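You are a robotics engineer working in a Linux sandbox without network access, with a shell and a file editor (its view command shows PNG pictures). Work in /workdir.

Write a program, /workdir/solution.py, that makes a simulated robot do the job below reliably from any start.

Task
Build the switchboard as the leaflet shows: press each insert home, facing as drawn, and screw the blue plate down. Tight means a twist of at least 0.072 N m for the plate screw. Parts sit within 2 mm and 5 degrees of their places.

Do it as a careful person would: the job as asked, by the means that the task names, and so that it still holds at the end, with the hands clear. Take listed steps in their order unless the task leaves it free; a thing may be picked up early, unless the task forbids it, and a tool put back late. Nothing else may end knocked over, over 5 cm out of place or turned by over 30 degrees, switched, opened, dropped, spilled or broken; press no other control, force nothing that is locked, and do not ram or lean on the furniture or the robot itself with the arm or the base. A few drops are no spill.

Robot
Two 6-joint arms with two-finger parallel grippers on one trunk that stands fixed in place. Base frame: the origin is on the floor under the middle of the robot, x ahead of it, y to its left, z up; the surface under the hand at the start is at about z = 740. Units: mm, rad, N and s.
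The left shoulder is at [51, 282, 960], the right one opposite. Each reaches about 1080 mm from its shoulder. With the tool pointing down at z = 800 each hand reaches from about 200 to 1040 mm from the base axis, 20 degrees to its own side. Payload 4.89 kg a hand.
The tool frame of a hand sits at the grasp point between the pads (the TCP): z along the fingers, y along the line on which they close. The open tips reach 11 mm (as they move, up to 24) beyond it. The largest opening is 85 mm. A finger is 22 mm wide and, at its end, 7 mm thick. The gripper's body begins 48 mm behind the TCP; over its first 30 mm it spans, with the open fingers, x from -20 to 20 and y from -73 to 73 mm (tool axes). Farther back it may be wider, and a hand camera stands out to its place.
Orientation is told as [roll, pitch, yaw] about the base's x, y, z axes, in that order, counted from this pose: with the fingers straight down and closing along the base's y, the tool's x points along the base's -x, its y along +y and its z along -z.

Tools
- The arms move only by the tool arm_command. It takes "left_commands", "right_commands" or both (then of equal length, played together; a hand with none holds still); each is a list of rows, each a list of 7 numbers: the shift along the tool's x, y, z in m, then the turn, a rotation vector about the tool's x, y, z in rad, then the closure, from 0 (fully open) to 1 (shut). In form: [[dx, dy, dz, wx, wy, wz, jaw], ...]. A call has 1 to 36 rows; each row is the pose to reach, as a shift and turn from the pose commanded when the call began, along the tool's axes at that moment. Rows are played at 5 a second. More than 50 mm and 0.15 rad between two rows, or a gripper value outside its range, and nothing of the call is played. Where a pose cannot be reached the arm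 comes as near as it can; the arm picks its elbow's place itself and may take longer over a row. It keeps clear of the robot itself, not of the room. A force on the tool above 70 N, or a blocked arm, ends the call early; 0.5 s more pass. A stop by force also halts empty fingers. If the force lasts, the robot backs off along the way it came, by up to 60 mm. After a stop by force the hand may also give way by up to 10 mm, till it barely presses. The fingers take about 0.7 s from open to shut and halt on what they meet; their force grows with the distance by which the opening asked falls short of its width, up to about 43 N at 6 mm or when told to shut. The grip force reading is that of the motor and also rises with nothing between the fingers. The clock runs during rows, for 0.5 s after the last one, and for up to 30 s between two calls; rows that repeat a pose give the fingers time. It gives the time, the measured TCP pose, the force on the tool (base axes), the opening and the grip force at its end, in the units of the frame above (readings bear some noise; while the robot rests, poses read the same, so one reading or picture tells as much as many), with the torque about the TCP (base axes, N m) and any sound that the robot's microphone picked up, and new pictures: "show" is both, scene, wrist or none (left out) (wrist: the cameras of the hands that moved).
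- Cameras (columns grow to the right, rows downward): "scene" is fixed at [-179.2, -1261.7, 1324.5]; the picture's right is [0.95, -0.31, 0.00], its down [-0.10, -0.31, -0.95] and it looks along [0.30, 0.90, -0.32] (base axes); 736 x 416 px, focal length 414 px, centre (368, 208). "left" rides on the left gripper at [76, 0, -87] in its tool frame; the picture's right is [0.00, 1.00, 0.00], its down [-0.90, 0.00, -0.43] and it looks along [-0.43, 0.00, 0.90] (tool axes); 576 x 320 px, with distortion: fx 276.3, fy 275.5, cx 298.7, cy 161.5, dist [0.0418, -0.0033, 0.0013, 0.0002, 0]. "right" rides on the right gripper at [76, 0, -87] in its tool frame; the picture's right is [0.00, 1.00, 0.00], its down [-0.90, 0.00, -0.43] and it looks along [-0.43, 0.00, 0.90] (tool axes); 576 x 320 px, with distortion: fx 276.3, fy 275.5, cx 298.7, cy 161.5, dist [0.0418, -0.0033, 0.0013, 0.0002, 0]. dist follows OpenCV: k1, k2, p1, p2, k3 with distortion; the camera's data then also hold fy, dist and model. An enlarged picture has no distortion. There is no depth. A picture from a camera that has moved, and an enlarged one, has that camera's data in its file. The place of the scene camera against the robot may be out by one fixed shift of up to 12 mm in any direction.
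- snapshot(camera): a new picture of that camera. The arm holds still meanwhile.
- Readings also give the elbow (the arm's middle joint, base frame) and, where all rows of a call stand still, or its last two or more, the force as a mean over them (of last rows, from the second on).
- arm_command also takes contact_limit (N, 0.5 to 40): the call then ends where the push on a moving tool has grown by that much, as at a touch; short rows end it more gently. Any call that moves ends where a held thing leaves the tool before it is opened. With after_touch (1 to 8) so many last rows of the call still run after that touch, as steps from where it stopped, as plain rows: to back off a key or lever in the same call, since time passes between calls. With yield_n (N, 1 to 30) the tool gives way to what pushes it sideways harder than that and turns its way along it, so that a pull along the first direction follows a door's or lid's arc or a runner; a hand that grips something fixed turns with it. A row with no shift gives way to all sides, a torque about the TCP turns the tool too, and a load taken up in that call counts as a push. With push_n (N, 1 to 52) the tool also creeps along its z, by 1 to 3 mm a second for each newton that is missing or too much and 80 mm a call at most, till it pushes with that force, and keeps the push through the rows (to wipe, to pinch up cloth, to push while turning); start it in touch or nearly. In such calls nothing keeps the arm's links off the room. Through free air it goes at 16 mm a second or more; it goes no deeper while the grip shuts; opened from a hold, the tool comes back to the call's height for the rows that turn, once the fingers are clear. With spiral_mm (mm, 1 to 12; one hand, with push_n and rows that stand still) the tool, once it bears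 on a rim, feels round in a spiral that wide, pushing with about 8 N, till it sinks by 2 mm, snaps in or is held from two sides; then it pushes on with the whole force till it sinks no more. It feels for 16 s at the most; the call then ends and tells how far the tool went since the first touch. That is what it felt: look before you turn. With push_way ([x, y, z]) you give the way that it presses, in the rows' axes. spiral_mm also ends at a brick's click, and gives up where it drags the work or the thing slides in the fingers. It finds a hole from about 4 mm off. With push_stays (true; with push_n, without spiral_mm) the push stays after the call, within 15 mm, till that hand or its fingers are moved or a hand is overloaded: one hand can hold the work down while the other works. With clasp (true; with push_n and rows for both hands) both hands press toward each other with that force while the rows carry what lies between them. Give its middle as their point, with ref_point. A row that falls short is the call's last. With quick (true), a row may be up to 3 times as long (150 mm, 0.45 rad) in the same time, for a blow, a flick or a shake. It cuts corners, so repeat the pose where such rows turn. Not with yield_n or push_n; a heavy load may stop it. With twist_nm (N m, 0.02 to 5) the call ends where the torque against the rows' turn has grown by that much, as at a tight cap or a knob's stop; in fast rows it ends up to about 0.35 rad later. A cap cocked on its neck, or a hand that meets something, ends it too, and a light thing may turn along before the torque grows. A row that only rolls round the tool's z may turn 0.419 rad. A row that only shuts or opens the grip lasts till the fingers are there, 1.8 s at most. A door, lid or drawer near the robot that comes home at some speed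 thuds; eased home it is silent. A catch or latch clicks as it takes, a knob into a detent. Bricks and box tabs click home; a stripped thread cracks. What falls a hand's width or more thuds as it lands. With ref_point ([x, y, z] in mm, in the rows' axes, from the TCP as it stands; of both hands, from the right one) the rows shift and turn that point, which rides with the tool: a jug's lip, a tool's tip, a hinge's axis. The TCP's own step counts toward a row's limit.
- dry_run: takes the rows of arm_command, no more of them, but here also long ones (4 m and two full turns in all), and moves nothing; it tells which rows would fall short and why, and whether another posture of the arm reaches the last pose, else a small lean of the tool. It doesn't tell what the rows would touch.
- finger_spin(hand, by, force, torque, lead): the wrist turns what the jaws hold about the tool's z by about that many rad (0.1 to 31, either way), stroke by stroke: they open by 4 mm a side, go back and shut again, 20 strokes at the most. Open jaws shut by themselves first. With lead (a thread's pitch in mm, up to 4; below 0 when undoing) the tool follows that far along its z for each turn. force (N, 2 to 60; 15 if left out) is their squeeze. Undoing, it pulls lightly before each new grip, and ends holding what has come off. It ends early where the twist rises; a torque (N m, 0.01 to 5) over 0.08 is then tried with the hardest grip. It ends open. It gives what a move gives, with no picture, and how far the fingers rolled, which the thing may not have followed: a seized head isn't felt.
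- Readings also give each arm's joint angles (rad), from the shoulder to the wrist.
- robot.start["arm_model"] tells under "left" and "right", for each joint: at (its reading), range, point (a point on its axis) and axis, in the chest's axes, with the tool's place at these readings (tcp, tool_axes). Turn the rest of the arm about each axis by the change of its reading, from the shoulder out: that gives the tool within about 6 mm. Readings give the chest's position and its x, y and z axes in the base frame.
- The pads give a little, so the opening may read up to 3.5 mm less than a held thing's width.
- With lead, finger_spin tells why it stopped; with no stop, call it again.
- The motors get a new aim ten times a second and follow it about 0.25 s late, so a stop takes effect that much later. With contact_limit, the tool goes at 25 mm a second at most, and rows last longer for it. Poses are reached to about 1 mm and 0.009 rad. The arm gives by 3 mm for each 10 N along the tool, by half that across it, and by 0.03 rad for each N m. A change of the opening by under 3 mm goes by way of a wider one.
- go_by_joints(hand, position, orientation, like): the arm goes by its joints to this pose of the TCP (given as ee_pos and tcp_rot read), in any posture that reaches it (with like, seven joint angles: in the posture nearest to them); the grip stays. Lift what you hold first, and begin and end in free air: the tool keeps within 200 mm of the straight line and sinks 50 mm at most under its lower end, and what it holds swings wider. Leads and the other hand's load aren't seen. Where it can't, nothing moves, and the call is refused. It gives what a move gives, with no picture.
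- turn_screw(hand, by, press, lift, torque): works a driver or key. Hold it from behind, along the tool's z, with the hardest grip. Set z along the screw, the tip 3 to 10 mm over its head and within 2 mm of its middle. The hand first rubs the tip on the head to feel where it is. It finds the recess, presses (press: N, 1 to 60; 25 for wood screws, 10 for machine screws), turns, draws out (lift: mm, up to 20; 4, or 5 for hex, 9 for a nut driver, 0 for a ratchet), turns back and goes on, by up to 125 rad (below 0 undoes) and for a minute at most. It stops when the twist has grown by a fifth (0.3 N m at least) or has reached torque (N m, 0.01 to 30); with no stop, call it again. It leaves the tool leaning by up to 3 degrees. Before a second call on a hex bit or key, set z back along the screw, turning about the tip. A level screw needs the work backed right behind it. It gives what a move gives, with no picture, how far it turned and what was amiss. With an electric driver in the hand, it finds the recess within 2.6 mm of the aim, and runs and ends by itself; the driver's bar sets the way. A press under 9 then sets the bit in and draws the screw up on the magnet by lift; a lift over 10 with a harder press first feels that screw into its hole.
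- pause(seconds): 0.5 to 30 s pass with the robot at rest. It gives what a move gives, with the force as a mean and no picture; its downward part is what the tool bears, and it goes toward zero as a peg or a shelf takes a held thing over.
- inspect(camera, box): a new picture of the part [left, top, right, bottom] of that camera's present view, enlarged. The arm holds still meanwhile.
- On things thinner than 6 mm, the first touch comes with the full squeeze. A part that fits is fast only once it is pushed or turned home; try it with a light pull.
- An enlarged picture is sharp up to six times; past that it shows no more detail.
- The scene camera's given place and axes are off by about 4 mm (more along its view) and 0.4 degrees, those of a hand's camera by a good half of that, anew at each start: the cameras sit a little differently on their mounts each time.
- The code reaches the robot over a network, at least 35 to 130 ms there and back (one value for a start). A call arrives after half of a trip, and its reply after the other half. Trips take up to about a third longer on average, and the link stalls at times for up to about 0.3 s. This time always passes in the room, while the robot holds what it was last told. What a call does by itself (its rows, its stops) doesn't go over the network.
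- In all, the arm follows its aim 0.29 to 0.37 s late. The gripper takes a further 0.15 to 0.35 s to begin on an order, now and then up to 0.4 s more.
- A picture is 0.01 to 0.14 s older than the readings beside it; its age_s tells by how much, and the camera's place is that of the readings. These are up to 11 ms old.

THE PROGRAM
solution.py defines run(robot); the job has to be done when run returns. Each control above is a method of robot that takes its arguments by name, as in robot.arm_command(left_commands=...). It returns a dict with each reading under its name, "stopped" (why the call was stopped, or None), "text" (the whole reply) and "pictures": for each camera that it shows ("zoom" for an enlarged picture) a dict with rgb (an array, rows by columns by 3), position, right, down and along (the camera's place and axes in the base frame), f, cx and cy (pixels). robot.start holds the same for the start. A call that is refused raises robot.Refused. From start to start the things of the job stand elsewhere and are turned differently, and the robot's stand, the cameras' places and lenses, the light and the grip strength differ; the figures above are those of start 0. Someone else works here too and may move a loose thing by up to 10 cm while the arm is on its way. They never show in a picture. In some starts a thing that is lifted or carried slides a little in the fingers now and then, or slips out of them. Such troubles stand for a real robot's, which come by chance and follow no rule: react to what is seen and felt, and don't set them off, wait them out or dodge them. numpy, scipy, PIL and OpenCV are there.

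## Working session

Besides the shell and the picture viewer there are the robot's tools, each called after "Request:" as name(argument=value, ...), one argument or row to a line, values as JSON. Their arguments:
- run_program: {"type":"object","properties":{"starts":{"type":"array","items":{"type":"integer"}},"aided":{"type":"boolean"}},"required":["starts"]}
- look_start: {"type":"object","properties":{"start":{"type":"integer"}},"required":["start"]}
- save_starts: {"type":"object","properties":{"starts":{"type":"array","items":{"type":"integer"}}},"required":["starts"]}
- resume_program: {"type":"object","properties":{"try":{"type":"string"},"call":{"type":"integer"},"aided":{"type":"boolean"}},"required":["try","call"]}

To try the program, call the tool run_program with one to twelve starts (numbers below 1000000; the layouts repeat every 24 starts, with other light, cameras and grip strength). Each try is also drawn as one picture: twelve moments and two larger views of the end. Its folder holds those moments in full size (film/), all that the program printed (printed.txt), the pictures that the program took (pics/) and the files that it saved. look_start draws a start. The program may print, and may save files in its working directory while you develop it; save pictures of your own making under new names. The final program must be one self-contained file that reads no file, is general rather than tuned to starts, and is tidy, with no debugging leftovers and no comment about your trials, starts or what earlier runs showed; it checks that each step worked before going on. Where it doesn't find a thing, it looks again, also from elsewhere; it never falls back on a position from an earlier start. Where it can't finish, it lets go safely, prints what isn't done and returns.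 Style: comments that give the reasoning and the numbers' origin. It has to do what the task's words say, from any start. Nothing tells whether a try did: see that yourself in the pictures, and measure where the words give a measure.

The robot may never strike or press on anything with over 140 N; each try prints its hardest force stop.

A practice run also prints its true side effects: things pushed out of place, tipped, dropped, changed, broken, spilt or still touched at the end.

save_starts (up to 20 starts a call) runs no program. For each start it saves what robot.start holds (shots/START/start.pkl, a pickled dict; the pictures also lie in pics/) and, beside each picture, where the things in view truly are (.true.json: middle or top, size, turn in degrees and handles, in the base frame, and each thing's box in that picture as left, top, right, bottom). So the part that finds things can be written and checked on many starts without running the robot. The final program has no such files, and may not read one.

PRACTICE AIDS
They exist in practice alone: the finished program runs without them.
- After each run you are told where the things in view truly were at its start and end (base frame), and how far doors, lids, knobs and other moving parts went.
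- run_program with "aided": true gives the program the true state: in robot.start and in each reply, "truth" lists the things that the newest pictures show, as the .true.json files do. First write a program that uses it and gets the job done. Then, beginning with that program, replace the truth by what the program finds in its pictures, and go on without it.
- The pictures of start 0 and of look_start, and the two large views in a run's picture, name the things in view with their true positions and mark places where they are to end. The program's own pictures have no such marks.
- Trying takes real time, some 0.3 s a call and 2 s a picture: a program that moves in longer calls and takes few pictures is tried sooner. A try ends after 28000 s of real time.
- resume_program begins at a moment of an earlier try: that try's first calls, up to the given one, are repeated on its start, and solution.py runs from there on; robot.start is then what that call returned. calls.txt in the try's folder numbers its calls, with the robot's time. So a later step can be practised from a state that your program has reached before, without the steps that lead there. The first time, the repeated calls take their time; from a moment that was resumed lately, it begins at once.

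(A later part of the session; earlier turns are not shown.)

```bash
cd /workdir && cat src/50_job.py; cat dev/wrap.py dev/t19.py dev/dbg.py dev/mk.sh
```

```text
# ------------------------------------------------------------------------------------ the job

STARTED = 4.3                                   # a screw's head stands this high as its thread takes
PITCH = 0.8                                     # of an M5 thread
TWIST = 0.1                                     # N m: the 0.072 asked, and twice the reading's noise
STROKE = 0.6                                    # the fingers turn a head this far to either side


class Job(Planner):
    """The steps of the leaflet."""

    TRIES = 12                                  # for each part; a relay uses one up, too

    def __init__(self, robot):
        super().__init__(robot)
        self.tight = set()

    # ---- taking and leaving

    def pick(self, plan):
        """Takes a thing.  It may have been moved, so it is looked at all the way down."""
        arm, thing, grasp = plan.arm, plan.thing, plan.grasp
        shape, others, thing.pose = thing.shape, self.scene(thing), plan.pose
        arm.asked = grasp.width + PLAY
        self.travel(arm, thing.pose @ grasp.tool @ shift(z=-75))
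        pose, grade = recognise([arm.look(corners(shape, thing.pose), 15)], shape, thing.pose,
                                others, 8)
        if grade > self.LIKELY:
            thing.pose = pose
        elif self.measure(thing) < self.LIKELY:
            thing.known = False
            raise Trouble("it is not where it was seen")
        distance, angle = gap(thing.pose, plan.pose)
        if distance > 10 or angle > 0.3:
            raise Trouble("it lies otherwise than it seemed from afar")
        arm.asked = grasp.width + PLAY
        self.travel(arm, thing.pose @ grasp.tool @ shift(z=-45))

        thing.known = False                     # from here on, a failure leaves its place in doubt
        arm.creep(thing.pose @ grasp.tool @ shift(z=-1))
        arm.servo(thing.pose @ grasp.tool, 0.6, 0.02)
        if self.follow(arm, thing, others) < self.FAINT:
            raise Trouble("it is not between the fingers")
        arm.servo(thing.pose @ grasp.tool, 1.0, 0.04)
        arm.grip(0)
        if not grasp.width - 4.5 < arm.opening < grasp.width + 3:
            closed = arm.opening
            arm.grip(max(closed, grasp.width) + PLAY)
            raise Trouble(f"the fingers closed to {closed:.0f} mm, not {grasp.width:.0f}")
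        # Closing has lined it up with the pads; the picture tells the rest.
        off = inverse(thing.pose @ grasp.tool) @ arm.pose
        thing.pose = arm.pose @ shift(-off[0, 3], 0, -off[2, 3]) @ inverse(grasp.tool)
        self.follow(arm, thing, others, (0.5, 0.5, 0.05, 0, 0, 0.02 * (shape is not SCREW)))
        arm.load, arm.held, arm.width = thing, inverse(arm.pose) @ thing.pose, grasp.width
        if not self.comes_up(arm):
            arm.release(PLAY)
            raise Trouble("it does not come up")

    def follow(self, arm, thing, others, freedom=None):
        """Fits a thing at the fingers anew.  Gives the grade."""
        view = arm.look(corners(thing.shape, thing.pose))
        pose, grade = fit([view], thing.shape, thing.pose,
                          freedom or leeway(thing.shape, thing.pose), others=others)
        if grade > self.FAINT:
            thing.pose = pose
        return grade

    def comes_up(self, arm):
        """A light pull: 4 N is more than any loose part weighs, and less than the board."""
        arm.play(arm.path(arm.pose, shift(z=12) @ arm.pose, 4.0), contact_limit=4.0)
        return not arm.stopped

    def check_hold(self, arm):
        """A carried thing may have slid down between the pads, or swung about their axis."""
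        shape, pose = arm.load.shape, arm.load.pose
        view = arm.look(corners(shape, pose), 10)
        across = np.cross(arm.pose[:3, 1], UP)
        axes = np.array([across, np.cross(UP, across), UP]).T
        freedom = (1, 1, 3, 0.02, 0.05, 0.02) if shape is PLATE else (0.05, 0.3, 3, 0, 0.1, 0)
        seen, grade = max((fit([view], shape, shift(z=-drop) @ pose, freedom, (3, 1.5, 0.6),
                               self.scene(), axes) for drop in (0, 4)),
                          key=lambda result: result[1])
        # For a small thing the fit scatters by 1 mm at its corners, so less is not believed.
        moved = np.linalg.norm(corners(shape, seen) - corners(shape, pose), axis=1).max()
        if grade > self.LIKELY and (moved > 1.5 or shape is PLATE):
            arm.held, arm.load.pose = inverse(arm.pose) @ seen, seen
            if gap(seen, pose)[1] > 0.2:
                raise Trouble("it has swung in the fingers")

    def bear(self, arm, force, **options):
        """Goes down till the push is borne and the hand sinks no more."""
        for _ in range(5):
            height = arm.pose[2, 3]
            arm.push(force, 10, **options)
            if arm.force[2] > force / 2 and height - arm.pose[2, 3] < 1:
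                return
        raise Trouble("nothing bears it")

    def set_down(self, arm, pose):
        thing = arm.load
        self.travel(arm, shift(z=55) @ pose @ inverse(arm.held))
        self.check_hold(arm)
        arm.creep(shift(z=4) @ pose @ inverse(arm.held))
        arm.servo(shift(z=3) @ pose @ inverse(arm.held), 2, 0.05)
        self.bear(arm, 3)
        arm.release(PLAY)
        arm.move(arm.pose @ shift(z=-30), stride=6.0)
        thing.pose, thing.known = shift(*(thing.pose - pose)[:2, 3]) @ pose, True

    def recover(self):
        """After a failure: leaves what is held on a free place, and gets the hand clear."""
        arm = self.busy
        for _ in range(3):
            try:
                if arm.load:
                    grasp = Grasp(inverse(arm.held), arm.width, 0.0)
                    spot = self.resting_place(arm, arm.load.shape, grasp,
                                              self.spots_for(arm.load, arm),
                                              self.hazards(arm.load))[1]
                    if spot is None:
                        break
                    self.set_down(arm, spot)
                arm.rise(40)
                return
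            except Trouble as trouble:
                print(f"While getting clear: {trouble}")
        if arm.load:                            # no free place could be had: where it is, then
            arm.push(3, 36)
            arm.release(PLAY)
        arm.rise(40)

    # ---- putting in place

    def over(self, arm, seat, height):
        """The tool's pose that has the load that high over its seat."""
        return shift(z=height) @ self.base @ seat @ inverse(arm.held)

    def bring(self, arm, seat, height):
        """Carries the load over its seat, and looks at both from there.  Gives the view."""
        for _ in range(3):
            self.travel(arm, self.over(arm, seat, height))
            self.check_hold(arm)
            view = arm.look()
            if self.track_board([view]):
                return view
            if not self.track_board([view], 25):
                self.find_board(arm)
        raise Trouble("the board does not show under the hand")

    def snaps(self, arm):
        """Presses the load home.  Its catch takes about 10 N and is heard; failing that, a light
        pull tells.  Giving way sideways lets the bay's walls centre it."""
        for force in 12, 12, 20:
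            arm.push(force, 12, yield_n=2)
            if "snap" in arm.text:
                return True
        arm.move(shift(z=0.3 * arm.force[2]) @ arm.pose)
        return not self.comes_up(arm)

    def press_in(self, arm, seat):
        for _ in range(3):
            # From 50 mm it clears all that is in the base; from 14 mm its foot is 3 mm over the
            # bay's walls.
            first = self.bring(arm, seat, 50)
            arm.move(self.over(arm, seat, 45))
            arm.creep(self.over(arm, seat, 18))
            self.track_board([first, arm.look()], 2)
            arm.move(self.over(arm, seat, 14), stride=3.0)
            arm.servo(self.over(arm, seat, 14), 0.5, 0.008)
            if self.snaps(arm):
                arm.release(6)
                return
            arm.rise(30)
        raise Trouble("it does not snap in")

    def lay_plate(self, arm, seat):
        """Its windows have 0.9 mm of play round the inserts, which stand up to 22 mm over it."""
        for _ in range(4):
            self.bring(arm, seat, 45)
            arm.move(self.over(arm, seat, 35))
            for height in 24, 13:
                arm.creep(self.over(arm, seat, height))
                arm.servo(self.over(arm, seat, height), 0.4, 0.004, 8)
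            self.bear(arm, 6, yield_n=1)
            if arm.pose[2, 3] - self.over(arm, seat, 0)[2, 3] < 3:
                arm.release(3.5)                # the inserts leave the fingers no more room
                return
            arm.rise(30)
        raise Trouble("it does not go down over the inserts")

    def start_screw(self, arm, seat):
        """Its tip goes 11.7 mm into the hole before the thread takes."""
        for _ in range(3):
            self.bring(arm, seat, SHANK + 30)
            arm.move(self.over(arm, seat, SHANK + 24))
            arm.creep(self.over(arm, seat, SHANK + 3))
            arm.servo(self.over(arm, seat, SHANK + 2), 0.3, 0.05, 10)
            self.bear(arm, 3, yield_n=1)
            for _ in range(2):                  # on the plate's rim, then on the base's
                if arm.pose[2, 3] - self.over(arm, seat, STARTED)[2, 3] > 4:
                    arm.push(4, 6, spiral_mm=3)
            if abs(arm.pose[2, 3] - self.over(arm, seat, STARTED)[2, 3]) <= 4:
                arm.release(4)
                return
            arm.rise(30)
        raise Trouble("it does not find its hole")

    def install(self, shape, seats):
        """Gets a thing of that shape into one of the seats.  Gives the seat."""
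        put = {PLATE: self.lay_plate, SCREW: self.start_screw}.get(shape, self.press_in)
        failures = 0
        for _ in range(self.TRIES):
            for thing in self.loose:
                if thing.shape is shape and not thing.known:
                    self.seek(thing)
            try:
                plan = self.plan(shape, seats, 0.3 * max(0, failures - 1))
                self.pick(plan)
                if plan.seat is None:
                    self.set_down(plan.arm, plan.spot)
                    continue
                put(plan.arm, plan.seat)
            except Trouble as trouble:
                print(f"The {shape.name}: {trouble}; trying again.")
                failures += 1
                self.recover()
                continue
            self.loose.remove(plan.thing)
            self.fitted.append((shape, shift(z=STARTED * (shape is SCREW)) @ plan.seat))
            plan.arm.rise(30)
            return plan.seat
        raise Trouble(f"the {shape.name} could not be put in")

    # ---- tightening

    def strokes(self, arm, at, count, step):
        """Turns a head with the finger tips: shut, clockwise, open by 2 mm a side, back.

        Gives how far the last stroke got if the twist rose to TWIST, else None.
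        """
        # Only a pure roll may be as long as 0.4 rad a row.
        longest = 0.4 if norm(lean_of(at(0))) < 0.01 else arm.SWING
        forth, back = (np.linspace(-STROKE, STROKE, math.ceil(2 * STROKE / size - 1e-6) + 1)
                       for size in (min(step, longest), longest))
        stroke = ([(angle, 0) for angle in [*forth, STROKE]]
                  + [(angle, 13) for angle in [*back[::-1], -STROKE]])
        while count > 0:
            many = min(count, 35 // len(stroke))
            angles, openings = zip((-STROKE, 13), *stroke * many)
            arm.play([at(angle) for angle in angles], openings, twist_nm=TWIST)
            if arm.stopped:
                if "torque" not in arm.stopped:
                    raise Trouble(f"the turning was stopped ({arm.stopped})")
                gone = gap(arm.pose, at(-STROKE))[1]
                arm.grip(13)
                arm.move(at(-STROKE))
                return gone
            count -= many
        return None

    def tighten(self, index):
        """Runs a started screw down and tightens it.  The turning drags the board along a
        little, so the head is found anew every twelve strokes."""
        stalls, height = 0, STARTED
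        for _ in range(15):
            seat = shift(z=-self.fitted[index][1][2, 3] + RIM + SHEET - SHANK) @ self.fitted[index][1]
            plan = self.endings(SCREW, [seat], (-STROKE - 0.1, 0, STROKE + 0.1), 0.01)[0]
            arm, axis, level = plan.arm, self.base @ plan.seat, 2.5

            def at(angle, lift=0.0):
                return shift(z=level + lift) @ axis @ turn(z=-angle) @ plan.grasp.tool

            try:
                arm.asked = 24.0
                self.travel(arm, at(0, 32))
                view = arm.look()
                if not self.track_board([view]):
                    if not self.track_board([view], 25):
                        self.find_board(arm)
                    continue
                axis, views = self.base @ plan.seat, []
                for angle in STROKE, -STROKE:
                    arm.move(arm.drawn_in(at(angle, 25)), rest=2)
                    views.append(arm.look(corners(SCREW, axis), 8))
                others = [part for part in self.scene() if part[0] is not SCREW]
                head, grade = max((fit(views, SCREW, shift(z=guess) @ axis, (1, 1, 3, 0, 0, 0),
                                       others=others) for guess in (0.5, 2.5, STARTED)),
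                                  key=lambda result: result[1])
                if grade > self.FAINT:
                    height = head[2, 3] - axis[2, 3]
                    axis = shift(*(head - axis)[:2, 3]) @ axis
                if stalls >= 3 and height < 1.2:
                    self.fitted[index] = SCREW, seat
                    self.tight.add(index)
                    return

                # The seated head is only 3.5 mm high, so the plate's level is felt, and the
                # tips work 0.7 mm over it.
                arm.asked = 13.0
                arm.move(arm.drawn_in(at(0, 20)))
                arm.creep(at(0, 3))
                arm.servo(at(0, 2), 0.4, 0.05)
                self.bear(arm, 4)
                felt = arm.pose[2, 3] - at(0)[2, 3]
                if felt > 2.5:
                    raise Trouble(f"the finger tips bear {felt:.0f} mm over the plate")
                level += felt + 0.7
                arm.move(at(0))
                arm.move(at(-STROKE))
                # Fast strokes would swing the board round once the head seats, so the last
                # 0.7 mm go slowly.  It is tight when three strokes in a row stall.
                fast = min(12, round((height - 0.7) / PITCH * math.pi / STROKE))
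                stalls = 0
                if fast > 2:
                    self.strokes(arm, at, fast, 0.4)
                    height -= fast * STROKE / math.pi * PITCH
                else:
                    for _ in range(12):
                        gone = self.strokes(arm, at, 1, 0.1)
                        stalls = 0 if gone is None else stalls + 1 if gone < STROKE else 1
                        if stalls == 3:
                            break
                arm.move(at(0))
                arm.rise(25)
            except Trouble as trouble:
                print(f"Tightening a screw: {trouble}; trying again.")
                arm.grip(13)
                arm.rise(25)
        raise Trouble("a screw did not come tight")

    # ---- the whole

    def faults(self):
        """Looks at the board from three sides.  Gives the parts that do not show in their seats."""
        centre = carry(self.base, [0, 0, RIM])
        views = self.views_of(self.nearest(centre), centre,
                              [(angle, 0.35, 250) for angle in (-1.5, 0, 1.5)],
                              corners(BASE, self.base))
        self.track_board(views)
        parts, faults = self.board(), []
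        for index, (shape, pose) in enumerate(parts[1:]):
            seen, grade = fit(views, shape, pose, (1, 1, 3, 0, 0, 0.03), (4, 2, 1),
                              parts[:index + 1] + parts[index + 2:])
            if shape is not SCREW and (grade < self.FAINT or gap(seen, pose)[0] > 2.5):
                faults.append(index)
        return faults

    def build(self):
        self.survey()
        for shape, seat in INSERTS:
            self.install(shape, [seat])
        for index in self.faults():
            print(f"The {self.fitted[index][0].name} does not show as home.")
        self.install(PLATE, [shift(z=RIM)])
        # The plate has more play than the screws, so all four are started before any is tightened.
        seats = [shift(x, y, RIM + SHEET - SHANK) for x, y in HOLES]
        free = list(seats)
        while free:
            used = self.install(SCREW, free)
            free = [seat for seat in free if gap(seat, used)[0] > 1]
        for seat in seats:
            self.tighten(min(range(len(self.fitted)), key=lambda k: gap(self.fitted[k][1], seat)[0]))
        for index in self.faults():
            print(f"Not done: the {self.fitted[index][0].name} does not show as home.")


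def run(robot):
    job = Job(robot)
    try:
        job.build()
    except Trouble as trouble:
        left = [thing.shape.name for thing in job.loose] if job.loose or job.fitted else ["all"]
        print(f"Stopped: {trouble}.  Not put in: {', '.join(left) or 'nothing'}.  "
              f"Screws tight: {len(job.tight)} of 4.")
    try:
        job.recover()
        for arm in job.arms:
            job.park(arm)
    except Trouble as trouble:
        print(f"The hands are not parked: {trouble}.")


# ---- dev wrapper
import pickle, time, sys, contextlib, traceback
np.set_printoptions(suppress=True, precision=1, linewidth=250)
def P6(T): return np.r_[T[:3, 3], np.degrees(rotation_of(T))].round(1)
def PY(T): return '(%.1f %.1f %.1f y%.1f t%.1f)'%(*T[:3,3],math.degrees(yaw_of(T)),math.degrees(tilt_of(T)))
def PT(T): return '[%.1f %.1f %.1f y%.0f l%.2f]'%(*T[:3,3],math.degrees(yaw_of(T@DOWN)),norm(lean_of(T)))
ST=dict(depth=0,t=0,views=0,quiet=0,job=None,calls=0)
def show(x):
    if isinstance(x,Shape): return x.name
    if isinstance(x,Thing): return x.shape.name+PY(x.pose)
    if isinstance(x,Arm): return x.side
    if isinstance(x,Plan): return 'Plan(%.2f %s %s w%.0f %s %s)'%(x.cost,x.arm.side,show(x.thing),x.grasp.width,PT(x.pose@x.grasp.tool) if x.thing else '', 'seat'+PY(x.seat) if x.seat is not None else 'spot'+PY(x.spot))
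    if isinstance(x,View): return 'v%d'%getattr(x,'n',-1)
    if isinstance(x,np.ndarray) and x.shape==(4,4): return PY(x)
    if isinstance(x,(float,np.floating)): return '%.2f'%x
    if isinstance(x,(list,tuple)): return '['+' '.join(show(i) for i in x[:6])+']' if not(x and isinstance(x[0],tuple) and isinstance(x[0][0],Shape)) else '..'
    if callable(x): return ''
    return str(x)
def say(*a): print('%5.0f'%ST['t'],' '*ST['depth']+' '.join(map(str,a)),flush=True)
def trace(owner,name,head=True,after=None):
    f=getattr(owner,name)
    def g(self,*a,**k):
        if head: say('>',name,*map(show,a))
        ST['depth']+=1
        try: r=f(self,*a,**k)
        except Trouble as e:
            ST['depth']-=1; say('!',name,e); raise
        ST['depth']-=1
        if r is not None or not head or after: say('<',name,*([] if head else map(show,a)),'->',show(r),after(self,*a) if after else '')
        return r
    setattr(owner,name,g)
def armstate(a,*x): return '%s F%s w%.1f %s %s'%(PT(a.pose),a.force,a.opening,[l for l in a.text.split('\n') if l.startswith(('heard','the '))] or '',a.stopped[:70])
for n in 'find_board','seek','survey','pick','set_down','recover','press_in','lay_plate','start_screw','install','tighten','faults': trace(Job,n)
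trace(Job,'calibrate',after=lambda s,a:(P6(a.fix),a.bias,PY(s.base)))
for n in 'measure','plan','guesses','comes_up','strokes','is_none':
    if hasattr(Job,n): trace(Job,n,False)
trace(Job,'track_board',False,lambda s,*a:PY(s.base))
trace(Job,'check_hold',False,lambda s,a:P6(a.held@DOWN))
for n in 'push','grip': trace(Arm,n,False,armstate)
trace(Arm,'servo',False,lambda a,g,*x:(a.pose-g)[:3,3])
_read=Arm.read
def read(self,reply): ST['t']=reply['t']; ST['calls']+=1; self.reply=reply; _read(self,reply)
Arm.read=read
_look=Arm.look
def look(self,*a,**k):
    v=_look(self,*a,**k); v.n=ST['views']; ST['views']+=1; j=ST['job']
    with open('views.pkl','ab') as f: pickle.dump(dict(n=v.n,jpg=cv2.imencode('.png',v.rgb.astype(np.uint8))[1],f=v.f,centre=v.centre,stated=v.stated,camera=v.camera,tool=v.tool,opening=self.opening,side=self.side,load=self.load and (self.load.shape.name,self.held),scene=[(s.name,p) for s,p in j.scene()],lost=[(t.shape.name,t.pose) for t in j.loose if not t.known]),f)
    return v
Arm.look=look
_fit=fit
def fit(views,shape,pose,*a,**k):
    r=_fit(views,shape,pose,*a,**k)
    if not ST['quiet']: say('  fit',show(views),shape.name,PY(r[0]),'d',(middle(shape,r[0])-middle(shape,pose)),'%.1f'%math.degrees(gap(r[0],pose)[1]),'g%.2f'%r[1])
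    return r
_rec=recognise
def recognise(views,shape,pose,*a,**k):
    ST['quiet']+=1; r=_rec(views,shape,pose,*a,**k); ST['quiet']-=1
    if r[1]>0.3 or len(views)<5: say('  rec',show(views),shape.name,PY(r[0]),'d',(middle(shape,r[0])-middle(shape,pose)),'%.1f'%math.degrees(gap(r[0],pose)[1]),'g%.2f'%r[1])
    return r
_init=Job.__init__
def init(self,robot): ST['job']=self; _init(self,robot)
Job.__init__=init
_learn=Job.learn
def learn(self,views):
    _learn(self,views); b=self.bench; np.savez_compressed('bench.npz',bare=b.bare,large=b.large,clutter=b.clutter)
Job.learn=learn
_run=run
def run(robot):
    t0=time.time(); real=sys.stdout; notes=[]
    class Tee:
        def __init__(s,f): s.f=f
        def write(s,x):
            s.f.write(x)
            if x[:1].isalpha(): notes.append(x[:90])
        def flush(s): s.f.flush()
    with open('out.txt','w') as f, contextlib.redirect_stdout(Tee(f)):
        try: _run(robot)
        except Exception: traceback.print_exc(file=f); notes.append(traceback.format_exc()[-300:])
    print('%.0fs real, %d calls, %d views'%(time.time()-t0,ST['calls'],ST['views']),*notes[:12],sep='\n')
import sys; sys.path.insert(0,'dev')
from S import *
class R:
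    Refused=Exception
for s in map(int,sys.argv[1:]):
    r=R(); r.start=pickle.load(open('shots/%d/start.pkl'%s,'rb')); j=Job(r); T=truth_all(s)
    j.base=[p for a,p in T if a is BASE][0]; j.loose=[Thing(a,p) for a,p in T if a is not BASE]
    c=j.bench.cells(j.base[:3,3]); j.bench.bare[c[1]-150:c[1]+250,c[0]-100:c[0]+100]=1
    out=[]; t0=time.time()
    for sh,seats in [(a,[b]) for a,b in INSERTS]+[(PLATE,[shift(z=RIM)])]+[(SCREW,[shift(x,y,21)]) for x,y in HOLES]:
        if not any(t.shape is sh for t in j.loose): out.append('-'); continue
        for k in range(4):
            try: p=j.plan(sh,seats,0)
            except Trouble as e: out.append(str(e)); break
            j.busy=p.arm; l=norm(lean_of(p.grasp.tool))
            out.append('%s%s%s%s'%(p.arm.side[0],'%.1f'%p.cost if p.cost>0.75 else '','/%.1f'%l if l>0.01 else '','>' if p.seat is None else ''))
            if p.seat is None: p.thing.pose=p.spot
            else: j.loose.remove(p.thing); j.fitted.append((sh,p.seat)); break
    tt=[]
    for x,y in HOLES:
        try: p=j.endings(SCREW,[shift(x,y,21)],(-.7,0,.7),0.01)[0]; tt.append('%s%.1f'%(p.arm.side[0],norm(lean_of(p.grasp.tool))))
        except Trouble: tt.append('NONE')
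    print(s,'%.0fs'%(time.time()-t0),' '.join(out),'|',' '.join(tt),flush=True)


# ---- dev helpers
import pickle, time
np.set_printoptions(suppress=True, precision=2, linewidth=200)
def draw(view, shape, pose, others=(), s=2, reach=1.0, im=None):
    if im is None: im = cv2.resize(view.rgb.astype(np.uint8), None, fx=s, fy=s, interpolation=cv2.INTER_CUBIC)
    e = Edges(view, shape, pose, reach, others).match()
    for a, b, w in zip(e.at, e.found, e.weight):
        if w > 0.1: cv2.circle(im, tuple(np.round((b + 0.5) * s - 0.5).astype(int)), 1, (255, 0, 0), -1)
        cv2.circle(im, tuple(np.round((a + 0.5) * s - 0.5).astype(int)), 1, (0, 255, 0), -1)
    return im
NAMES = {'wooden switchboard base': BASE, 'blue face plate': PLATE, 'three pin socket': SOCKET, 'iron regulator': REGULATOR, 'fuse base': FUSE_BASE, 'red main switch': MAIN_SWITCH, 'cream switch': SWITCH, 'green pilot lamp': LAMP, 'black charging outlet': OUTLET, 'white fuse bridge': BRIDGE, 'plate screw': SCREW}
def true_things(T): return [(NAMES[t['name']], on_table(*t['centre'][:2], math.radians(t['yaw']))) for t in T if t['name'] in NAMES]
def P6(T): return np.r_[T[:3, 3], np.degrees(rotation_of(T))].round(2)
def load_view(d, opening=None):
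    v = View.__new__(View); v.rgb = d['rgb'].astype(np.float32); v.height, v.width = v.rgb.shape[:2]
    v.f, v.centre, v.stated, v.camera, v.tool = d['f'], d['centre'], d['stated'], d['camera'], d['tool']
    w = d.get('opening', 85) if opening is None else opening
    v.blinds = [(finger_shape(w), v.tool)] if v.tool is not None else []
    return v
def truth_of(s):
    import json
    return true_things(json.load(open('/workdir/shots/%d/pics/000_left.true.json'%(s%24)))['things'])
def truth_all(s,L=()):
    import json; T={}
    for c in 'left','right','scene':
        for t in json.load(open('/workdir/shots/%d/pics/000_%s.true.json'%(s%24,c)))['things']: T[t['name'],tuple(t['centre'])]=t
    for n,d in L:
        if n=='survey':
            for t in d['truth']: T[t['name'],tuple(t['centre'])]=t
    return true_things(T.values())

BY={s.name:s for s in NAMES.values()}
def load_run(folder):
    V=[]
    with open(folder+'/views.pkl','rb') as f:
        while True:
            try: d=pickle.load(f)
            except Exception: break
            V.append(d)
    return V
def view_of(d):
    v=load_view(dict(d,rgb=cv2.imdecode(d['jpg'],1))); v.scene=[(BY[n],p) for n,p in d['scene']]; v.n=d['n']; return v
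#!/bin/bash
# usage: mk.sh [extra files]; builds solution.py from src plus extras, and dev/S.py for offline use
cd /workdir; cat src/*.py "$@" > solution.py; cat src/*.py dev/dbg.py > dev/S.py; python3 -m py_compile solution.py
```

```bash
cd /workdir && dev/mk.sh dev/wrap.py
```

```text
(no output)
```

Request:
run_program(
  starts=[0,1,4],
)

```text
start 0: the program ran to its end; ended at 2009 s after 901 calls; force stops 0; side effects: none; picture: runs/020_start0/film.png
truly, at the start (base frame, mm): wooden switchboard base middle [752.0, -128.0, 757.0], turned -86.0 degrees; blue face plate middle [764.0, -372.0, 746.0], turned -6.0 degrees; three pin socket middle [780.0, 63.0, 755.0], turned 155.0 degrees; three pin socket middle [747.0, 272.0, 755.0], turned -133.0 degrees; three pin socket middle [903.0, -92.0, 755.0], turned -69.0 degrees; iron regulator middle [931.0, 195.0, 759.0], turned -175.0 degrees; fuse base middle [932.0, 10.0, 755.0], turned 180.0 degrees; red main switch middle [658.0, 209.0, 757.0], turned 134.0 degrees; cream switch middle [640.0, 122.0, 757.0], turned 23.0 degrees; cream switch middle [562.0, 189.0, 757.0], turned -151.0 degrees; cream switch middle [565.0, 256.0, 757.0], turned 20.0 degrees; green pilot lamp middle [827.0, 180.0, 756.0], turned -30.0 degrees; black charging outlet middle [641.0, 43.0, 755.0], turned -14.0 degrees; white fuse bridge middle [641.0, -49.0, 752.0], turned -15.0 degrees; plate screw middle [598.0, -312.0, 750.0], turned 46.0 degrees; plate screw middle [684.0, 27.0, 750.0], turned 26.0 degrees
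truly, at the end (base frame, mm): wooden switchboard base middle [750.0, -126.0, 757.0], turned -86.0 degrees; blue face plate middle [750.0, -126.0, 780.0], turned -86.0 degrees; three pin socket middle [779.0, -46.0, 769.0], turned -86.0 degrees; three pin socket middle [782.0, -98.0, 769.0], turned -87.0 degrees; three pin socket middle [785.0, -150.0, 769.0], turned -86.0 degrees; iron regulator middle [789.0, -202.0, 774.0], turned -86.0 degrees; red main switch middle [712.0, -71.0, 771.0], turned -87.0 degrees; cream switch middle [716.0, -128.0, 771.0], turned -87.0 degrees; cream switch middle [718.0, -157.0, 771.0], turned -87.0 degrees; cream switch middle [714.0, -99.0, 771.0], turned -86.0 degrees; green pilot lamp middle [720.0, -186.0, 770.0], turned -86.0 degrees; black charging outlet middle [721.0, -215.0, 769.0], turned -87.0 degrees; white fuse bridge middle [711.0, -42.0, 784.0], turned -86.0 degrees; plate screw middle [684.0, 27.0, 750.0], turned 26.0 degrees; rusty cell middle [691.0, -719.0, 779.0], turned -90.0 degrees; green cell middle [691.0, -671.0, 779.0], turned -90.0 degrees
1931s real, 615 calls, 288 views
The socket: it is not between the fingers; trying again.
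The plate: it does not go down over the inserts; trying again.
Stopped: it was not found on the bench.  Not put in: screw, screw, screw, screw.  Screws t

start 1: the program ran to its end; ended at 1412 s after 767 calls; force stops 0; side effects: none; picture: runs/020_start1/film.png
truly, at the start (base frame, mm): wooden switchboard base middle [592.0, -133.0, 757.0], turned -91.0 degrees; blue face plate middle [543.0, -389.0, 746.0], turned 1.0 degrees; three pin socket middle [682.0, 158.0, 755.0], turned -177.0 degrees; three pin socket middle [609.0, 305.0, 755.0], turned -45.0 degrees; three pin socket middle [722.0, -217.0, 755.0], turned 103.0 degrees; iron regulator middle [799.0, 10.0, 759.0], turned -22.0 degrees; fuse base middle [664.0, 26.0, 755.0], turned -78.0 degrees; red main switch middle [550.0, 158.0, 757.0], turned 6.0 degrees; cream switch middle [909.0, 206.0, 757.0], turned -12.0 degrees; cream switch middle [841.0, 208.0, 757.0], turned 100.0 degrees; cream switch middle [575.0, 221.0, 757.0], turned -94.0 degrees; green pilot lamp middle [695.0, 230.0, 756.0], turned 152.0 degrees; black charging outlet middle [605.0, 93.0, 755.0], turned -114.0 degrees; white fuse bridge middle [855.0, 160.0, 752.0], turned 150.0 degrees; plate screw middle [598.0, -277.0, 750.0], turned -112.0 degrees; plate screw middle [512.0, 82.0, 750.0], turned -143.0 degrees
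truly, at the end (base frame, mm): wooden switchboard base middle [586.0, -137.0, 757.0], turned -88.0 degrees; blue face plate middle [740.0, 240.0, 746.0], turned 0.0 degrees; three pin socket middle [619.0, -110.0, 769.0], turned -88.0 degrees; three pin socket middle [617.0, -58.0, 769.0], turned -88.0 degrees; iron regulator middle [622.0, -214.0, 774.0], turned -88.0 degrees; fuse base middle [549.0, -51.0, 769.0], turned -88.0 degrees; red main switch middle [550.0, -80.0, 771.0], turned -88.0 degrees; cream switch middle [552.0, -138.0, 771.0], turned -88.0 degrees; cream switch middle [553.0, -167.0, 771.0], turned -88.0 degrees; cream switch middle [551.0, -109.0, 771.0], turned -88.0 degrees; green pilot lamp middle [554.0, -196.0, 770.0], turned 92.0 degrees; black charging outlet middle [554.0, -225.0, 769.0], turned 92.0 degrees; white fuse bridge middle [549.0, -51.0, 784.0], turned 92.0 degrees; rusty cell middle [591.0, -719.0, 779.0], turned -90.0 degrees; green cell middle [591.0, -671.0, 779.0], turned -90.0 degrees; green cell middle [591.0, -767.0, 779.0], turned -90.0 degrees
1374s real, 573 calls, 196 views
The plate: it left the fingers; trying again.
The plate: the right arm stopped short (stopped in row 4 (right hand): the force on the to
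The plate: the right arm stopped short (stopped in row 3 (right hand): the force on the to
The plate: the right arm stopped short (stopped in row 4 (right hand): the force on the to
While getting clear: it left the fingers
The plate: it left the fingers; trying again.
The plate: the left arm stopped short (stopped in row 4 (left hand): the force on the tool
The plate: the left arm stopped short (stopped in row 4 (left hand): the force on the tool
The plate: the left arm stopped short (stopped in row 4 (left hand): the force on the tool
The plate: the left arm stopped short (stopped in row 4 (left hand): the force on the tool
The plate: the left arm stopped short (stopped in row 4 (left hand): the force on the tool
The plate: the left arm stopped short (stopped in row 4 (left hand): the force on the tool

start 4: the program ran to its end; ended at 2627 s after 1327 calls; force stops 0; side effects: none; picture: runs/020_start4/film.png
truly, at the start (base frame, mm): wooden switchboard base middle [582.0, -95.0, 757.0], turned -93.0 degrees; blue face plate middle [589.0, -313.0, 746.0], turned 0.0 degrees; three pin socket middle [716.0, 106.0, 755.0], turned 170.0 degrees; three pin socket middle [487.0, 231.0, 755.0], turned -123.0 degrees; three pin socket middle [780.0, 293.0, 755.0], turned -162.0 degrees; iron regulator middle [445.0, 325.0, 759.0], turned 127.0 degrees; fuse base middle [711.0, -56.0, 755.0], turned 127.0 degrees; cream switch middle [390.0, -254.0, 757.0], turned 4.0 degrees; cream switch middle [650.0, 83.0, 757.0], turned -131.0 degrees; green pilot lamp middle [543.0, 309.0, 756.0], turned 149.0 degrees; black charging outlet middle [588.0, 197.0, 755.0], turned 12.0 degrees; white fuse bridge middle [494.0, 141.0, 752.0], turned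 -122.0 degrees; plate screw middle [578.0, 137.0, 750.0], turned -165.0 degrees; cross screwdriver middle [536.0, -466.0, 755.0], turned 7.0 degrees; yellow phone middle [480.0, 465.0, 748.0], turned -178.0 degrees; headset middle [635.0, 490.0, 748.0], turned -6.0 degrees
truly, at the end (base frame, mm): wooden switchboard base middle [582.0, -109.0, 757.0], turned -93.0 degrees; blue face plate middle [500.0, 279.0, 746.0], turned 180.0 degrees; three pin socket middle [620.0, -33.0, 769.0], turned -93.0 degrees; three pin socket middle [615.0, -137.0, 769.0], turned -93.0 degrees; three pin socket middle [617.0, -85.0, 769.0], turned -93.0 degrees; iron regulator middle [612.0, -189.0, 774.0], turned -93.0 degrees; fuse base middle [552.0, -21.0, 769.0], turned 88.0 degrees; red main switch middle [551.0, -50.0, 771.0], turned -93.0 degrees; cream switch middle [549.0, -79.0, 771.0], turned -93.0 degrees; cream switch middle [548.0, -108.0, 771.0], turned -93.0 degrees; cream switch middle [547.0, -137.0, 771.0], turned -93.0 degrees; green pilot lamp middle [545.0, -166.0, 770.0], turned 87.0 degrees; black charging outlet middle [544.0, -195.0, 769.0], turned -92.0 degrees; white fuse bridge middle [552.0, -21.0, 784.0], turned 88.0 degrees; plate screw middle [586.0, 130.0, 743.0], turned -143.0 degrees; green cell middle [541.0, -717.0, 779.0], turned -90.0 degrees
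2742s real, 1019 calls, 310 views
The charging outlet: it does not snap in; trying again.
While getting clear: it left the fingers
The charging outlet: it has swung in the fingers; trying again.
The charging outlet: it has swung in the fingers; trying again.
The charging outlet: it has swung in the fingers; trying again.
The charging outlet: it lies otherwise than it seemed from afar; trying again.
The charging outlet: it lies otherwise than it seemed from afar; trying again.
The charging outlet: the fingers closed to 22 mm, not 30; trying again.
The plate: it does not go down over the inserts; trying again.
The plate: the left arm stopped short (stopped in row 4 (left hand): the force on the tool
While getting clear: it left the fingers
The plate: it left the fingers; trying again.
```

```bash
cd /workdir; ls runs/020_start0; wc -l runs/020_start*/out.txt; head -150 runs/020_start0/out.txt | cut -c1-200
```

```text
bench.npz
calls.txt
film
film.png
out.txt
pics
printed.txt
solution.py
views.pkl
   781 runs/020_start0/out.txt
   707 runs/020_start1/out.txt
  1059 runs/020_start4/out.txt
  2547 total
    0 > survey
    0  > find_board right
    9     rec [v0] base (748.0 -130.3 742.5 y-86.4 t0.0) d [-2.  -0.3  2.5] 0.2 g0.97
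    9     rec [v0] base (998.8 -183.3 739.7 y89.6 t0.0) d [ 0.8 -1.3 -0.3] 0.5 g0.22
    9     rec [v0] base (727.1 -371.0 740.4 y-6.5 t0.0) d [ 9.1 11.   0.4] 178.7 g0.15
    9     rec [v0] base (998.4 36.2 740.0 y55.7 t0.0) d [ 0.4 10.2 -0. ] 5.0 g0.05
    9  > calibrate right
   34     rec [v1 v2 v3 v4 v5] base (752.2 -128.1 740.6 y-86.2 t0.0) d [ 0.  0. -0.] 0.0 g0.99
   34  < calibrate -> None (array([ 1.5,  3.1,  4. ,  0.1,  0.1, -0.2]), array([ 0. ,  0. , -0.6]), '(752.2 -128.1 740.0 y-86.2 t0.0)')
   51  > calibrate left
   80     rec [v10 v11 v12 v13 v14] base (752.5 -127.3 741.6 y-86.5 t0.0) d [ 0. -0. -0.] 0.0 g0.98
   80  < calibrate -> None (array([ 0.2, -2.6, -2. ,  0.1, -0.4,  0.1]), array([-0.2, -0.8, -1.6]), '(752.2 -128.1 740.0 y-86.2 t0.0)')
   98    rec [v6 v7 v8 v9 v15 v16] plate (763.3 -371.8 738.9 y-6.4 t0.0) d [ 3.  -3.7 -1.1] 1.5 g0.99
   98    rec [v6 v7 v8 v9 v15 v16] plate (647.7 -358.9 739.1 y-6.3 t0.0) d [-0.5 -2.8 -0.9] 1.5 g0.36
   98    rec [v6 v7 v8 v9 v15 v16] plate (867.5 -382.9 738.5 y-6.2 t0.0) d [-4.8 -2.8 -1.5] 1.3 g0.30
   98    rec [v6 v7 v8 v9 v15 v16] socket (779.8 62.3 740.0 y155.9 t0.0) d [ 0.5 -0.5  0. ] 4.1 g0.67
   98    rec [v6 v7 v8 v9 v15 v16] socket (746.9 271.1 740.0 y-133.0 t0.0) d [ 1.   0.3 -0. ] 3.0 g0.99
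   98    rec [v6 v7 v8 v9 v15 v16] socket (902.6 -92.1 740.0 y-69.1 t0.0) d [ 0.7 -0.6  0. ] 0.9 g0.75
   98    rec [v6 v7 v8 v9 v15 v16] socket (787.9 80.1 740.0 y-24.1 t0.0) d [-0.7 -1.3  0. ] 5.9 g0.30
   98    rec [v6 v7 v8 v9 v15 v16] regulator (930.9 194.3 740.0 y-175.0 t0.0) d [ 2.9 -0.3  0. ] 5.0 g0.87
   98    rec [v6 v7 v8 v9 v15 v16] fuse base (930.9 9.5 740.0 y0.0 t0.0) d [-0.8  0.7  0. ] 0.0 g0.85
   98    rec [v6 v7 v8 v9 v15 v16] main switch (657.6 209.2 740.0 y134.9 t0.0) d [ 1.  -0.3  0. ] 5.1 g0.90
   98    rec [v6 v7 v8 v9 v15 v16] main switch (978.1 -158.7 740.0 y1.4 t0.0) d [-5.6  5.3 -0. ] 178.6 g0.37
   98    rec [v6 v7 v8 v9 v15 v16] cream switch (639.9 121.8 740.0 y23.4 t0.0) d [-0.  -0.5  0. ] 6.6 g0.86
   98    rec [v6 v7 v8 v9 v15 v16] cream switch (562.4 189.8 740.0 y-150.3 t0.0) d [0.5 0.7 0. ] 0.3 g0.82
   98    rec [v6 v7 v8 v9 v15 v16] cream switch (565.2 256.1 740.0 y21.5 t0.0) d [-0.5  0.1 -0. ] 1.5 g0.77
   98    rec [v6 v7 v8 v9 v15 v16] cream switch (1108.4 -233.3 740.0 y-16.0 t0.0) d [3.9 6.9 0. ] 4.0 g0.36
   98    rec [v6 v7 v8 v9 v15 v16] pilot lamp (826.9 179.7 740.0 y150.4 t0.0) d [-0.7 -0.2  0. ] 0.4 g0.90
   98    rec [v6 v7 v8 v9 v15 v16] charging outlet (639.8 42.4 740.0 y166.0 t0.0) d [ 1.7 -1.8  0. ] 4.0 g0.79
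   98    rec [v6 v7 v8 v9 v15 v16] fuse bridge (640.7 -49.5 740.0 y165.1 t0.0) d [ 0.4 -0.   0. ] 5.1 g0.81
   98    rec [v6 v7 v8 v9 v15 v16] screw (683.8 26.6 740.0 y-0.0 t0.0) d [-0.   1.2  0. ] 0.0 g0.50
   98    rec [v6 v7 v8 v9 v15 v16] screw (646.9 -157.8 740.0 y-0.0 t0.0) d [-0.9  0.3  0. ] 0.0 g0.66
   98    rec [v6 v7 v8 v9 v15 v16] screw (673.8 229.3 740.0 y-0.0 t0.0) d [-1.6 -1.4  0. ] 0.0 g0.36
   98    rec [v6 v7 v8 v9 v15 v16] screw (652.9 99.9 740.0 y-0.0 t0.0) d [5.1 7.2 0. ] 0.0 g0.41
  137     rec [v19 v20] screw (648.4 -156.8 740.0 y-0.0 t0.0) d [1.4 1.1 0. ] 0.0 g0.57
  137  < measure screw(648.4 -156.8 740.0 y-0.0 t0.0) -> 0.57 
  145     rec [v21 v22] screw (684.6 28.3 740.0 y-0.0 t0.0) d [0.8 1.7 0. ] 0.0 g0.55
  145  < measure screw(684.6 28.3 740.0 y-0.0 t0.0) -> 0.55 
  152     rec [v23 v24] screw (648.2 101.9 740.0 y-0.0 t0.0) d [-4.7  2.  -0. ] 0.0 g0.19
  152  < measure screw(648.2 101.9 740.0 y-0.0 t0.0) -> 0.00 
  160     rec [v25 v26] screw (674.3 226.1 740.0 y-0.0 t0.0) d [ 0.4 -3.1 -0. ] 0.0 g0.27
  160  < measure screw(674.3 226.1 740.0 y-0.0 t0.0) -> 0.00 
  160 > install socket [(-78.0 34.0 14.0 y-0.0 t0.0)]
  160  < plan socket [(-78.0 34.0 14.0 y-0.0 t0.0)] 0.00 -> Plan(0.22 left socket(779.8 62.3 740.0 y155.9 t0.0) w45 [779.8 62.3 784.2 y-24 l0.00] seat(-78.0 34.0 14.0 y-0.0 t0.0)) 
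  160  > pick Plan(0.22 left socket(779.8 62.3 740.0 y155.9 t0.0) w45 [779.8 62.3 784.2 y-24 l0.00] seat(-78.0 34.0 14.0 y-0.0 t0.0))
  168     rec [v27] socket (780.3 63.8 740.0 y154.9 t0.0) d [ 0.5  1.5 -0. ] 1.1 g0.88
  179   < servo (780.3 63.8 784.2 y-25.1 t180.0) 0.60 0.02 -> None [-0.  -0.1 -0.7]
  179     fit [v28] socket (769.2 63.0 740.0 y129.0 t0.0) d [-11.   -0.8  -0. ] 25.9 g0.04
  179  ! pick it is not between the fingers
The socket: it is not between the fingers; trying again.
  179  > recover
  181  > seek socket(780.3 63.8 740.0 y154.9 t0.0)
  194      fit [v29 v30 v31] base (751.0 -128.7 739.8 y-86.6 t0.0) d [-0.1 -0.6 -0.2] 0.3 g0.96
  194   < track_board [v29 v30 v31] -> True (751.0 -128.7 739.8 y-86.6 t0.0)
  194      rec [v29 v30 v31] socket (748.1 118.7 740.0 y153.7 t0.0) d [ 0.7 -1.3 -0. ] 3.7 g0.99
  194      rec [v29 v30 v31] socket (738.7 100.2 740.0 y-27.7 t0.0) d [-1.3  0.6 -0. ] 7.7 g0.22
  194      rec [v29 v30 v31] socket (614.6 -54.7 762.3 y43.3 t90.0) d [-4.4  5.1 -0. ] 90.0 g0.34
  194      rec [v29 v30 v31] socket (615.0 -78.7 762.3 y2.1 t90.0) d [-4.   4.3 -0. ] 2.1 g0.05
  194      rec [v29 v30 v31] socket (614.5 -58.1 762.3 y178.8 t90.0) d [-4.5  3.7 -0. ] 90.0 g0.30
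  194      rec [v29 v30 v31] socket (615.1 -82.5 762.3 y2.3 t90.0) d [-4.   2.5 -0. ] 90.0 g0.09
  194      rec [v29 v30 v31] socket (763.9 90.8 770.0 y-176.6 t180.0) d [ 3.6 -1.4  0. ] 3.4 g0.12
  194      rec [v29 v30 v31] socket (748.0 118.7 739.6 y153.7 t0.5) d [ 0.8 -0.1  2.5] 3.4 g0.99
  194      rec [v29 v30 v31] socket (741.6 -33.9 723.2 y23.4 t15.9) d [ 4.7 -6.1  2.5] 176.4 g0.69
  194      rec [v29 v30 v31] socket (752.7 -36.7 744.6 y145.1 t164.6) d [ 2.6  0.8 -0.1] 5.8 g0.60
  194      rec [v29 v30 v31] socket (742.8 -42.6 720.3 y-50.9 t3.1) d [ 4.5 -5.8  0. ] 179.8 g0.60
  194      rec [v29 v30 v31] socket (734.5 -32.8 751.9 y113.3 t160.0) d [1.8 0.6 0.6] 5.9 g0.55
  194   < guesses [v29 v30 v31] socket [780.3  63.8 740. ] -> [(748.1 118.7 740.0 y153.7 t0.0) (748.0 118.7 739.6 y153.7 t0.5)] 
  234      rec [v32 v33] socket (747.7 119.0 740.0 y153.7 t0.0) d [-0.4  0.3 -0. ] 0.0 g0.91
  234   < measure socket(747.7 119.0 740.0 y153.7 t0.0) -> 0.91 
  234  < plan socket [(-78.0 34.0 14.0 y-0.0 t0.0)] 0.00 -> Plan(0.23 left socket(747.7 119.0 740.0 y153.7 t0.0) w45 [747.7 119.0 784.2 y-26 l0.00] seat(-78.0 34.0 14.0 y-0.0 t0.0)) 
  234  > pick Plan(0.23 left socket(747.7 119.0 740.0 y153.7 t0.0) w45 [747.7 119.0 784.2 y-26 l0.00] seat(-78.0 34.0 14.0 y-0.0 t0.0))
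  238     rec [v34] socket (748.3 119.4 740.0 y153.8 t0.0) d [ 0.6  0.4 -0. ] 0.0 g0.89
  244   < servo (748.3 119.4 784.2 y-26.2 t180.0) 0.60 0.02 -> None [-0.3  0.5 -0.5]
  244     fit [v35] socket (748.1 119.5 740.0 y153.8 t0.0) d [-0.2  0.1 -0. ] 0.1 g0.91
  244   < servo (748.1 119.5 784.2 y-26.2 t180.0) 1.00 0.04 -> None [-0.1  0.4 -0.4]
  246   < grip 0 -> None [748.0 119.8 783.8 y-26 l0.00] F[ 0.   0.2 -0.3] w44.8  
  246     fit [v36] socket (749.5 121.3 739.9 y153.3 t0.2) d [ 1.2  1.6 -0. ] 0.3 g0.93
  247   < comes_up left -> True 
  247  > press_in left (-78.0 34.0 14.0 y-0.0 t0.0)
  252      fit [v37] socket (780.7 -50.3 803.9 y-86.6 t4.7) d [0.9 0.1 0.7] 4.9 g0.74
  252      fit [v37] socket (780.7 -49.8 803.9 y-86.6 t2.7) d [0.9 0.1 4.8] 2.9 g0.84
  252   < check_hold left -> None [   0.1    1.    43.1   -4.6    0.  -179.6]
  252      fit [v38] base (751.3 -127.5 739.4 y-86.6 t0.0) d [-0.2  0.6 -0.4] 0.0 g0.94
  252   < track_board [v38] -> True (751.3 -127.5 739.4 y-86.6 t0.0)
  256      fit [v38 v39] base (751.3 -127.5 739.5 y-86.6 t0.0) d [0.  0.4 0.1] 0.0 g0.95
  256   < track_board [v38 v39] 2 -> True (751.3 -127.5 739.5 y-86.6 t0.0)
  263   < servo (781.8 -49.6 810.6 y93.7 t177.1) 0.50 0.01 -> None [-0.7  0.6  0.2]
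  266   < push 12 12 -> None [781.0 -50.3 797.6 y94 l0.03] F[ 0.6 -0.9 11.3] w44.8 ['heard: snap'] 
  270   < grip 50.60 -> None [781.0 -50.3 797.5 y94 l0.03] F[-0.2 -0.4  0.3] w50.9  
  271 < install -> (-78.0 34.0 14.0 y-0.0 t0.0) 
  271 > install socket [(-26.0 34.0 14.0 y-0.0 t0.0)]
  271  < plan socket [(-26.0 34.0 14.0 y-0.0 t0.0)] 0.00 -> Plan(0.29 left socket(746.9 271.1 740.0 y-133.0 t0.0) w45 [746.9 271.1 784.2 y47 l0.00] seat(-26.0 34.0 14.0 y-0.0 t0.0)) 
  271  > pick Plan(0.29 left socket(746.9 271.1 740.0 y-133.0 t0.0) w45 [746.9 271.1 784.2 y47 l0.00] seat(-26.0 34.0 14.0 y-0.0 t0.0))
  274     rec [v40] socket (746.1 272.9 740.0 y-133.4 t0.0) d [-0.8  1.7 -0. ] 0.4 g0.89
  280   < servo (746.1 272.9 784.2 y46.6 t180.0) 0.60 0.02 -> None [-0.1  0.1  0.6]
  280     fit [v41] socket (745.7 273.0 740.0 y-133.4 t0.0) d [-0.3  0.1 -0. ] 0.1 g0.91
  280   < servo (745.7 273.0 784.2 y46.6 t180.0) 1.00 0.04 -> None [ 0.3 -0.   0.6]
  282   < grip 0 -> None [746.0 273.0 785.0 y47 l0.01] F[ 0.   0.1 -0.2] w44.8  
  282     fit [v42] socket (744.5 274.0 740.0 y-133.6 t0.3) d [-1.2  1.3 -0. ] 0.1 g0.93
  284   < comes_up left -> True 
  284  > press_in left (-26.0 34.0 14.0 y-0.0 t0.0)
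  288      fit [v43] socket (784.9 -101.0 803.9 y-86.8 t0.8) d [1.1 0.1 0.6] 0.7 g0.92
  288      fit [v43] socket (784.9 -101.0 803.9 y-86.8 t0.8) d [1.1 0.1 4.6] 0.7 g0.91
  288   < check_hold left -> None [   0.     1.8   45.1   -0.    -0.  -179.9]
  288      fit [v44] base (752.0 -127.2 739.7 y-86.6 t0.0) d [0.  0.3 0.2] 0.0 g0.95
  288   < track_board [v44] -> True (752.0 -127.2 739.7 y-86.6 t0.0)
  292      fit [v44 v45] base (751.7 -127.4 739.6 y-86.7 t0.0) d [ 0.1  0.2 -0.1] 0.1 g0.93
  292   < track_board [v44 v45] 2 -> True (751.7 -127.4 739.6 y-86.7 t0.0)
  293   < servo (785.9 -99.3 812.7 y93.4 t180.0) 0.50 0.01 -> None [-0.3 -0.1 -0. ]
  296   < push 12 12 -> None [784.7 -99.5 798.9 y93 l0.00] F[-0.3 -0.1 12.7] w44.8 ['heard: snap'] 
  299   < grip 50.60 -> None [784.7 -99.5 798.9 y93 l0.00] F[-0.3 -0.8  0. ] w50.6  
  301 < install -> (-26.0 34.0 14.0 y-0.0 t0.0) 
  301 > install socket [(26.0 34.0 14.0 y-0.0 t0.0)]
  301  < plan socket [(26.0 34.0 14.0 y-0.0 t0.0)] 0.00 -> Plan(0.61 right socket(902.6 -92.1 740.0 y-69.1 t0.0) w45 [902.6 -92.1 784.2 y-69 l0.00] seat(26.0 34.0 14.0 y-0.0 t0.0)) 
  301  > pick Plan(0.61 right socket(902.6 -92.1 740.0 y-69.1 t0.0) w45 [902.6 -92.1 784.2 y-69 l0.00] seat(26.0 34.0 14.0 y-0.0 t0.0))
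  316     rec [v46] socket (902.3 -92.3 740.0 y-69.1 t0.0) d [-0.3 -0.1 -0. ] 0.1 g0.94
  324   < servo (902.3 -92.3 784.2 y-69.1 t180.0) 0.60 0.02 -> None [0.2 0.2 0.1]
  324     fit [v47] socket (902.4 -92.5 740.0 y-69.2 t0.0) d [ 0.1 -0.2 -0. ] 0.1 g0.91
  324   < servo (902.4 -92.5 784.2 y-69.2 t180.0) 1.00 0.04 -> None [0.1 0.4 0.1]
  326   < grip 0 -> None [902.5 -92.1 784.5 y-69 l0.01] F[0.6 0.  2.4] w44.7  
  326     fit [v48] socket (902.3 -92.5 740.0 y-69.1 t0.3) d [-0.5 -0.3 -0. ] 0.0 g0.94
  327   < comes_up right -> True 
  327  > press_in right (26.0 34.0 14.0 y-0.0 t0.0)
  330      fit [v49] socket (786.6 -151.9 802.8 y-86.5 t0.5) d [ 0.2 -0.  -0.6] 0.5 g0.95
  330      fit [v49] socket (786.6 -151.9 802.8 y-86.5 t0.5) d [ 0.2 -0.   3.4] 0.5 g0.95
  330   < check_hold right -> None [-0.4 -0.5 44.5  0.   0.  -0. ]
  330      fit [v50] base (752.6 -128.4 739.5 y-86.2 t0.0) d [-0.3  0.2 -0.1] 0.5 g0.99
  330   < track_board [v50] -> True (752.6 -128.4 739.5 y-86.2 t0.0)
  334      fit [v50 v51] base (752.6 -128.4 739.9 y-86.2 t0.0) d [-0.   0.3  0.4] 0.0 g0.99
  334   < track_board [v50 v51] 2 -> True (752.6 -128.4 739.9 y-86.2 t0.0)
  339   < servo (788.7 -151.7 812.4 y-86.2 t180.0) 0.50 0.01 -> None [0.5 0.1 0.3]
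  342   < push 12 12 -> None [788.5 -151.5 798.5 y-86 l0.01] F[-0.1  1.8 12.1] w44.7 ['heard: snap'] 
  346   < grip 50.60 -> None [788.6 -151.5 798.5 y-86 l0.01] F[ 0.8  0.8 -0.5] w50.8  
  347 < install -> (26.0 34.0 14.0 y-0.0 t0.0) 
  347 > install regulator [(78.0 34.0 14.0 y-0.0 t0.0)]
  347  < plan regulator [(78.0 34.0 14.0 y-0.0 t0.0)] 0.00 -> Plan(2.95 left regulator(930.9 194.3 740.0 y-175.0 t0.0) w45 [930.9 194.3 784.2 y5 l0.00] spot(740.0 120.0 740.0 y180.0 t0.0)) 
  347  > pick Plan(2.95 left regulator(930.9 194.3 740.0 y-175.0 t0.0) w45 [930.9 194.3 784.2 y5 l0.00] spot(740.0 120.0 740.0 y180.0 t0.0))
  361     rec [v52] regulator (930.7 195.9 740.0 y-175.2 t0.0) d [-0.2  1.6 -0. ] 0.2 g0.72
  367   < servo (930.7 195.9 784.2 y4.8 t180.0) 0.60 0.02 -> None [-0.1 -0.2  0.3]
  367     fit [v53] regulator (931.0 195.9 740.0 y-175.2 t0.0) d [ 0.3  0.  -0. ] 0.1 g0.79
  367   < servo (931.0 195.9 784.2 y4.8 t180.0) 1.00 0.04 -> None [-0.4 -0.3  0.3]
  369   < grip 0 -> None [930.6 195.7 784.9 y4 l0.01] F[ 0.3  0.7 -0.8] w44.7  
  369     fit [v54] regulator (930.9 197.5 740.0 y-176.0 t0.3) d [ 0.2  1.7 -0. ] 0.4 g0.69
  371   < comes_up left -> True 
  371  > set_down left (740.0 120.0 740.0 y180.0 t0.0)
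  374      fit [v55] regulator (740.4 118.9 795.9 y-179.9 t2.5) d [0.  0.3 0. ] 2.3 g0.83
  374      fit [v55] regulator (740.4 118.9 795.8 y-179.9 t2.6) d [0.  0.3 4. ] 2.3 g0.82
  374   < check_hold left -> None [  -0.7    1.7   44.9    0.    -0.  -179.6]
  378   < servo (739.3 118.3 787.9 y0.4 t180.0) 2 0.05 -> None [ 0.3  0.8 -0.2]
  381   < push 3 10 -> None [739.5 119.1 784.6 y1 l0.01] F[ 1.2 -0.4  3.2] w44.7  
```

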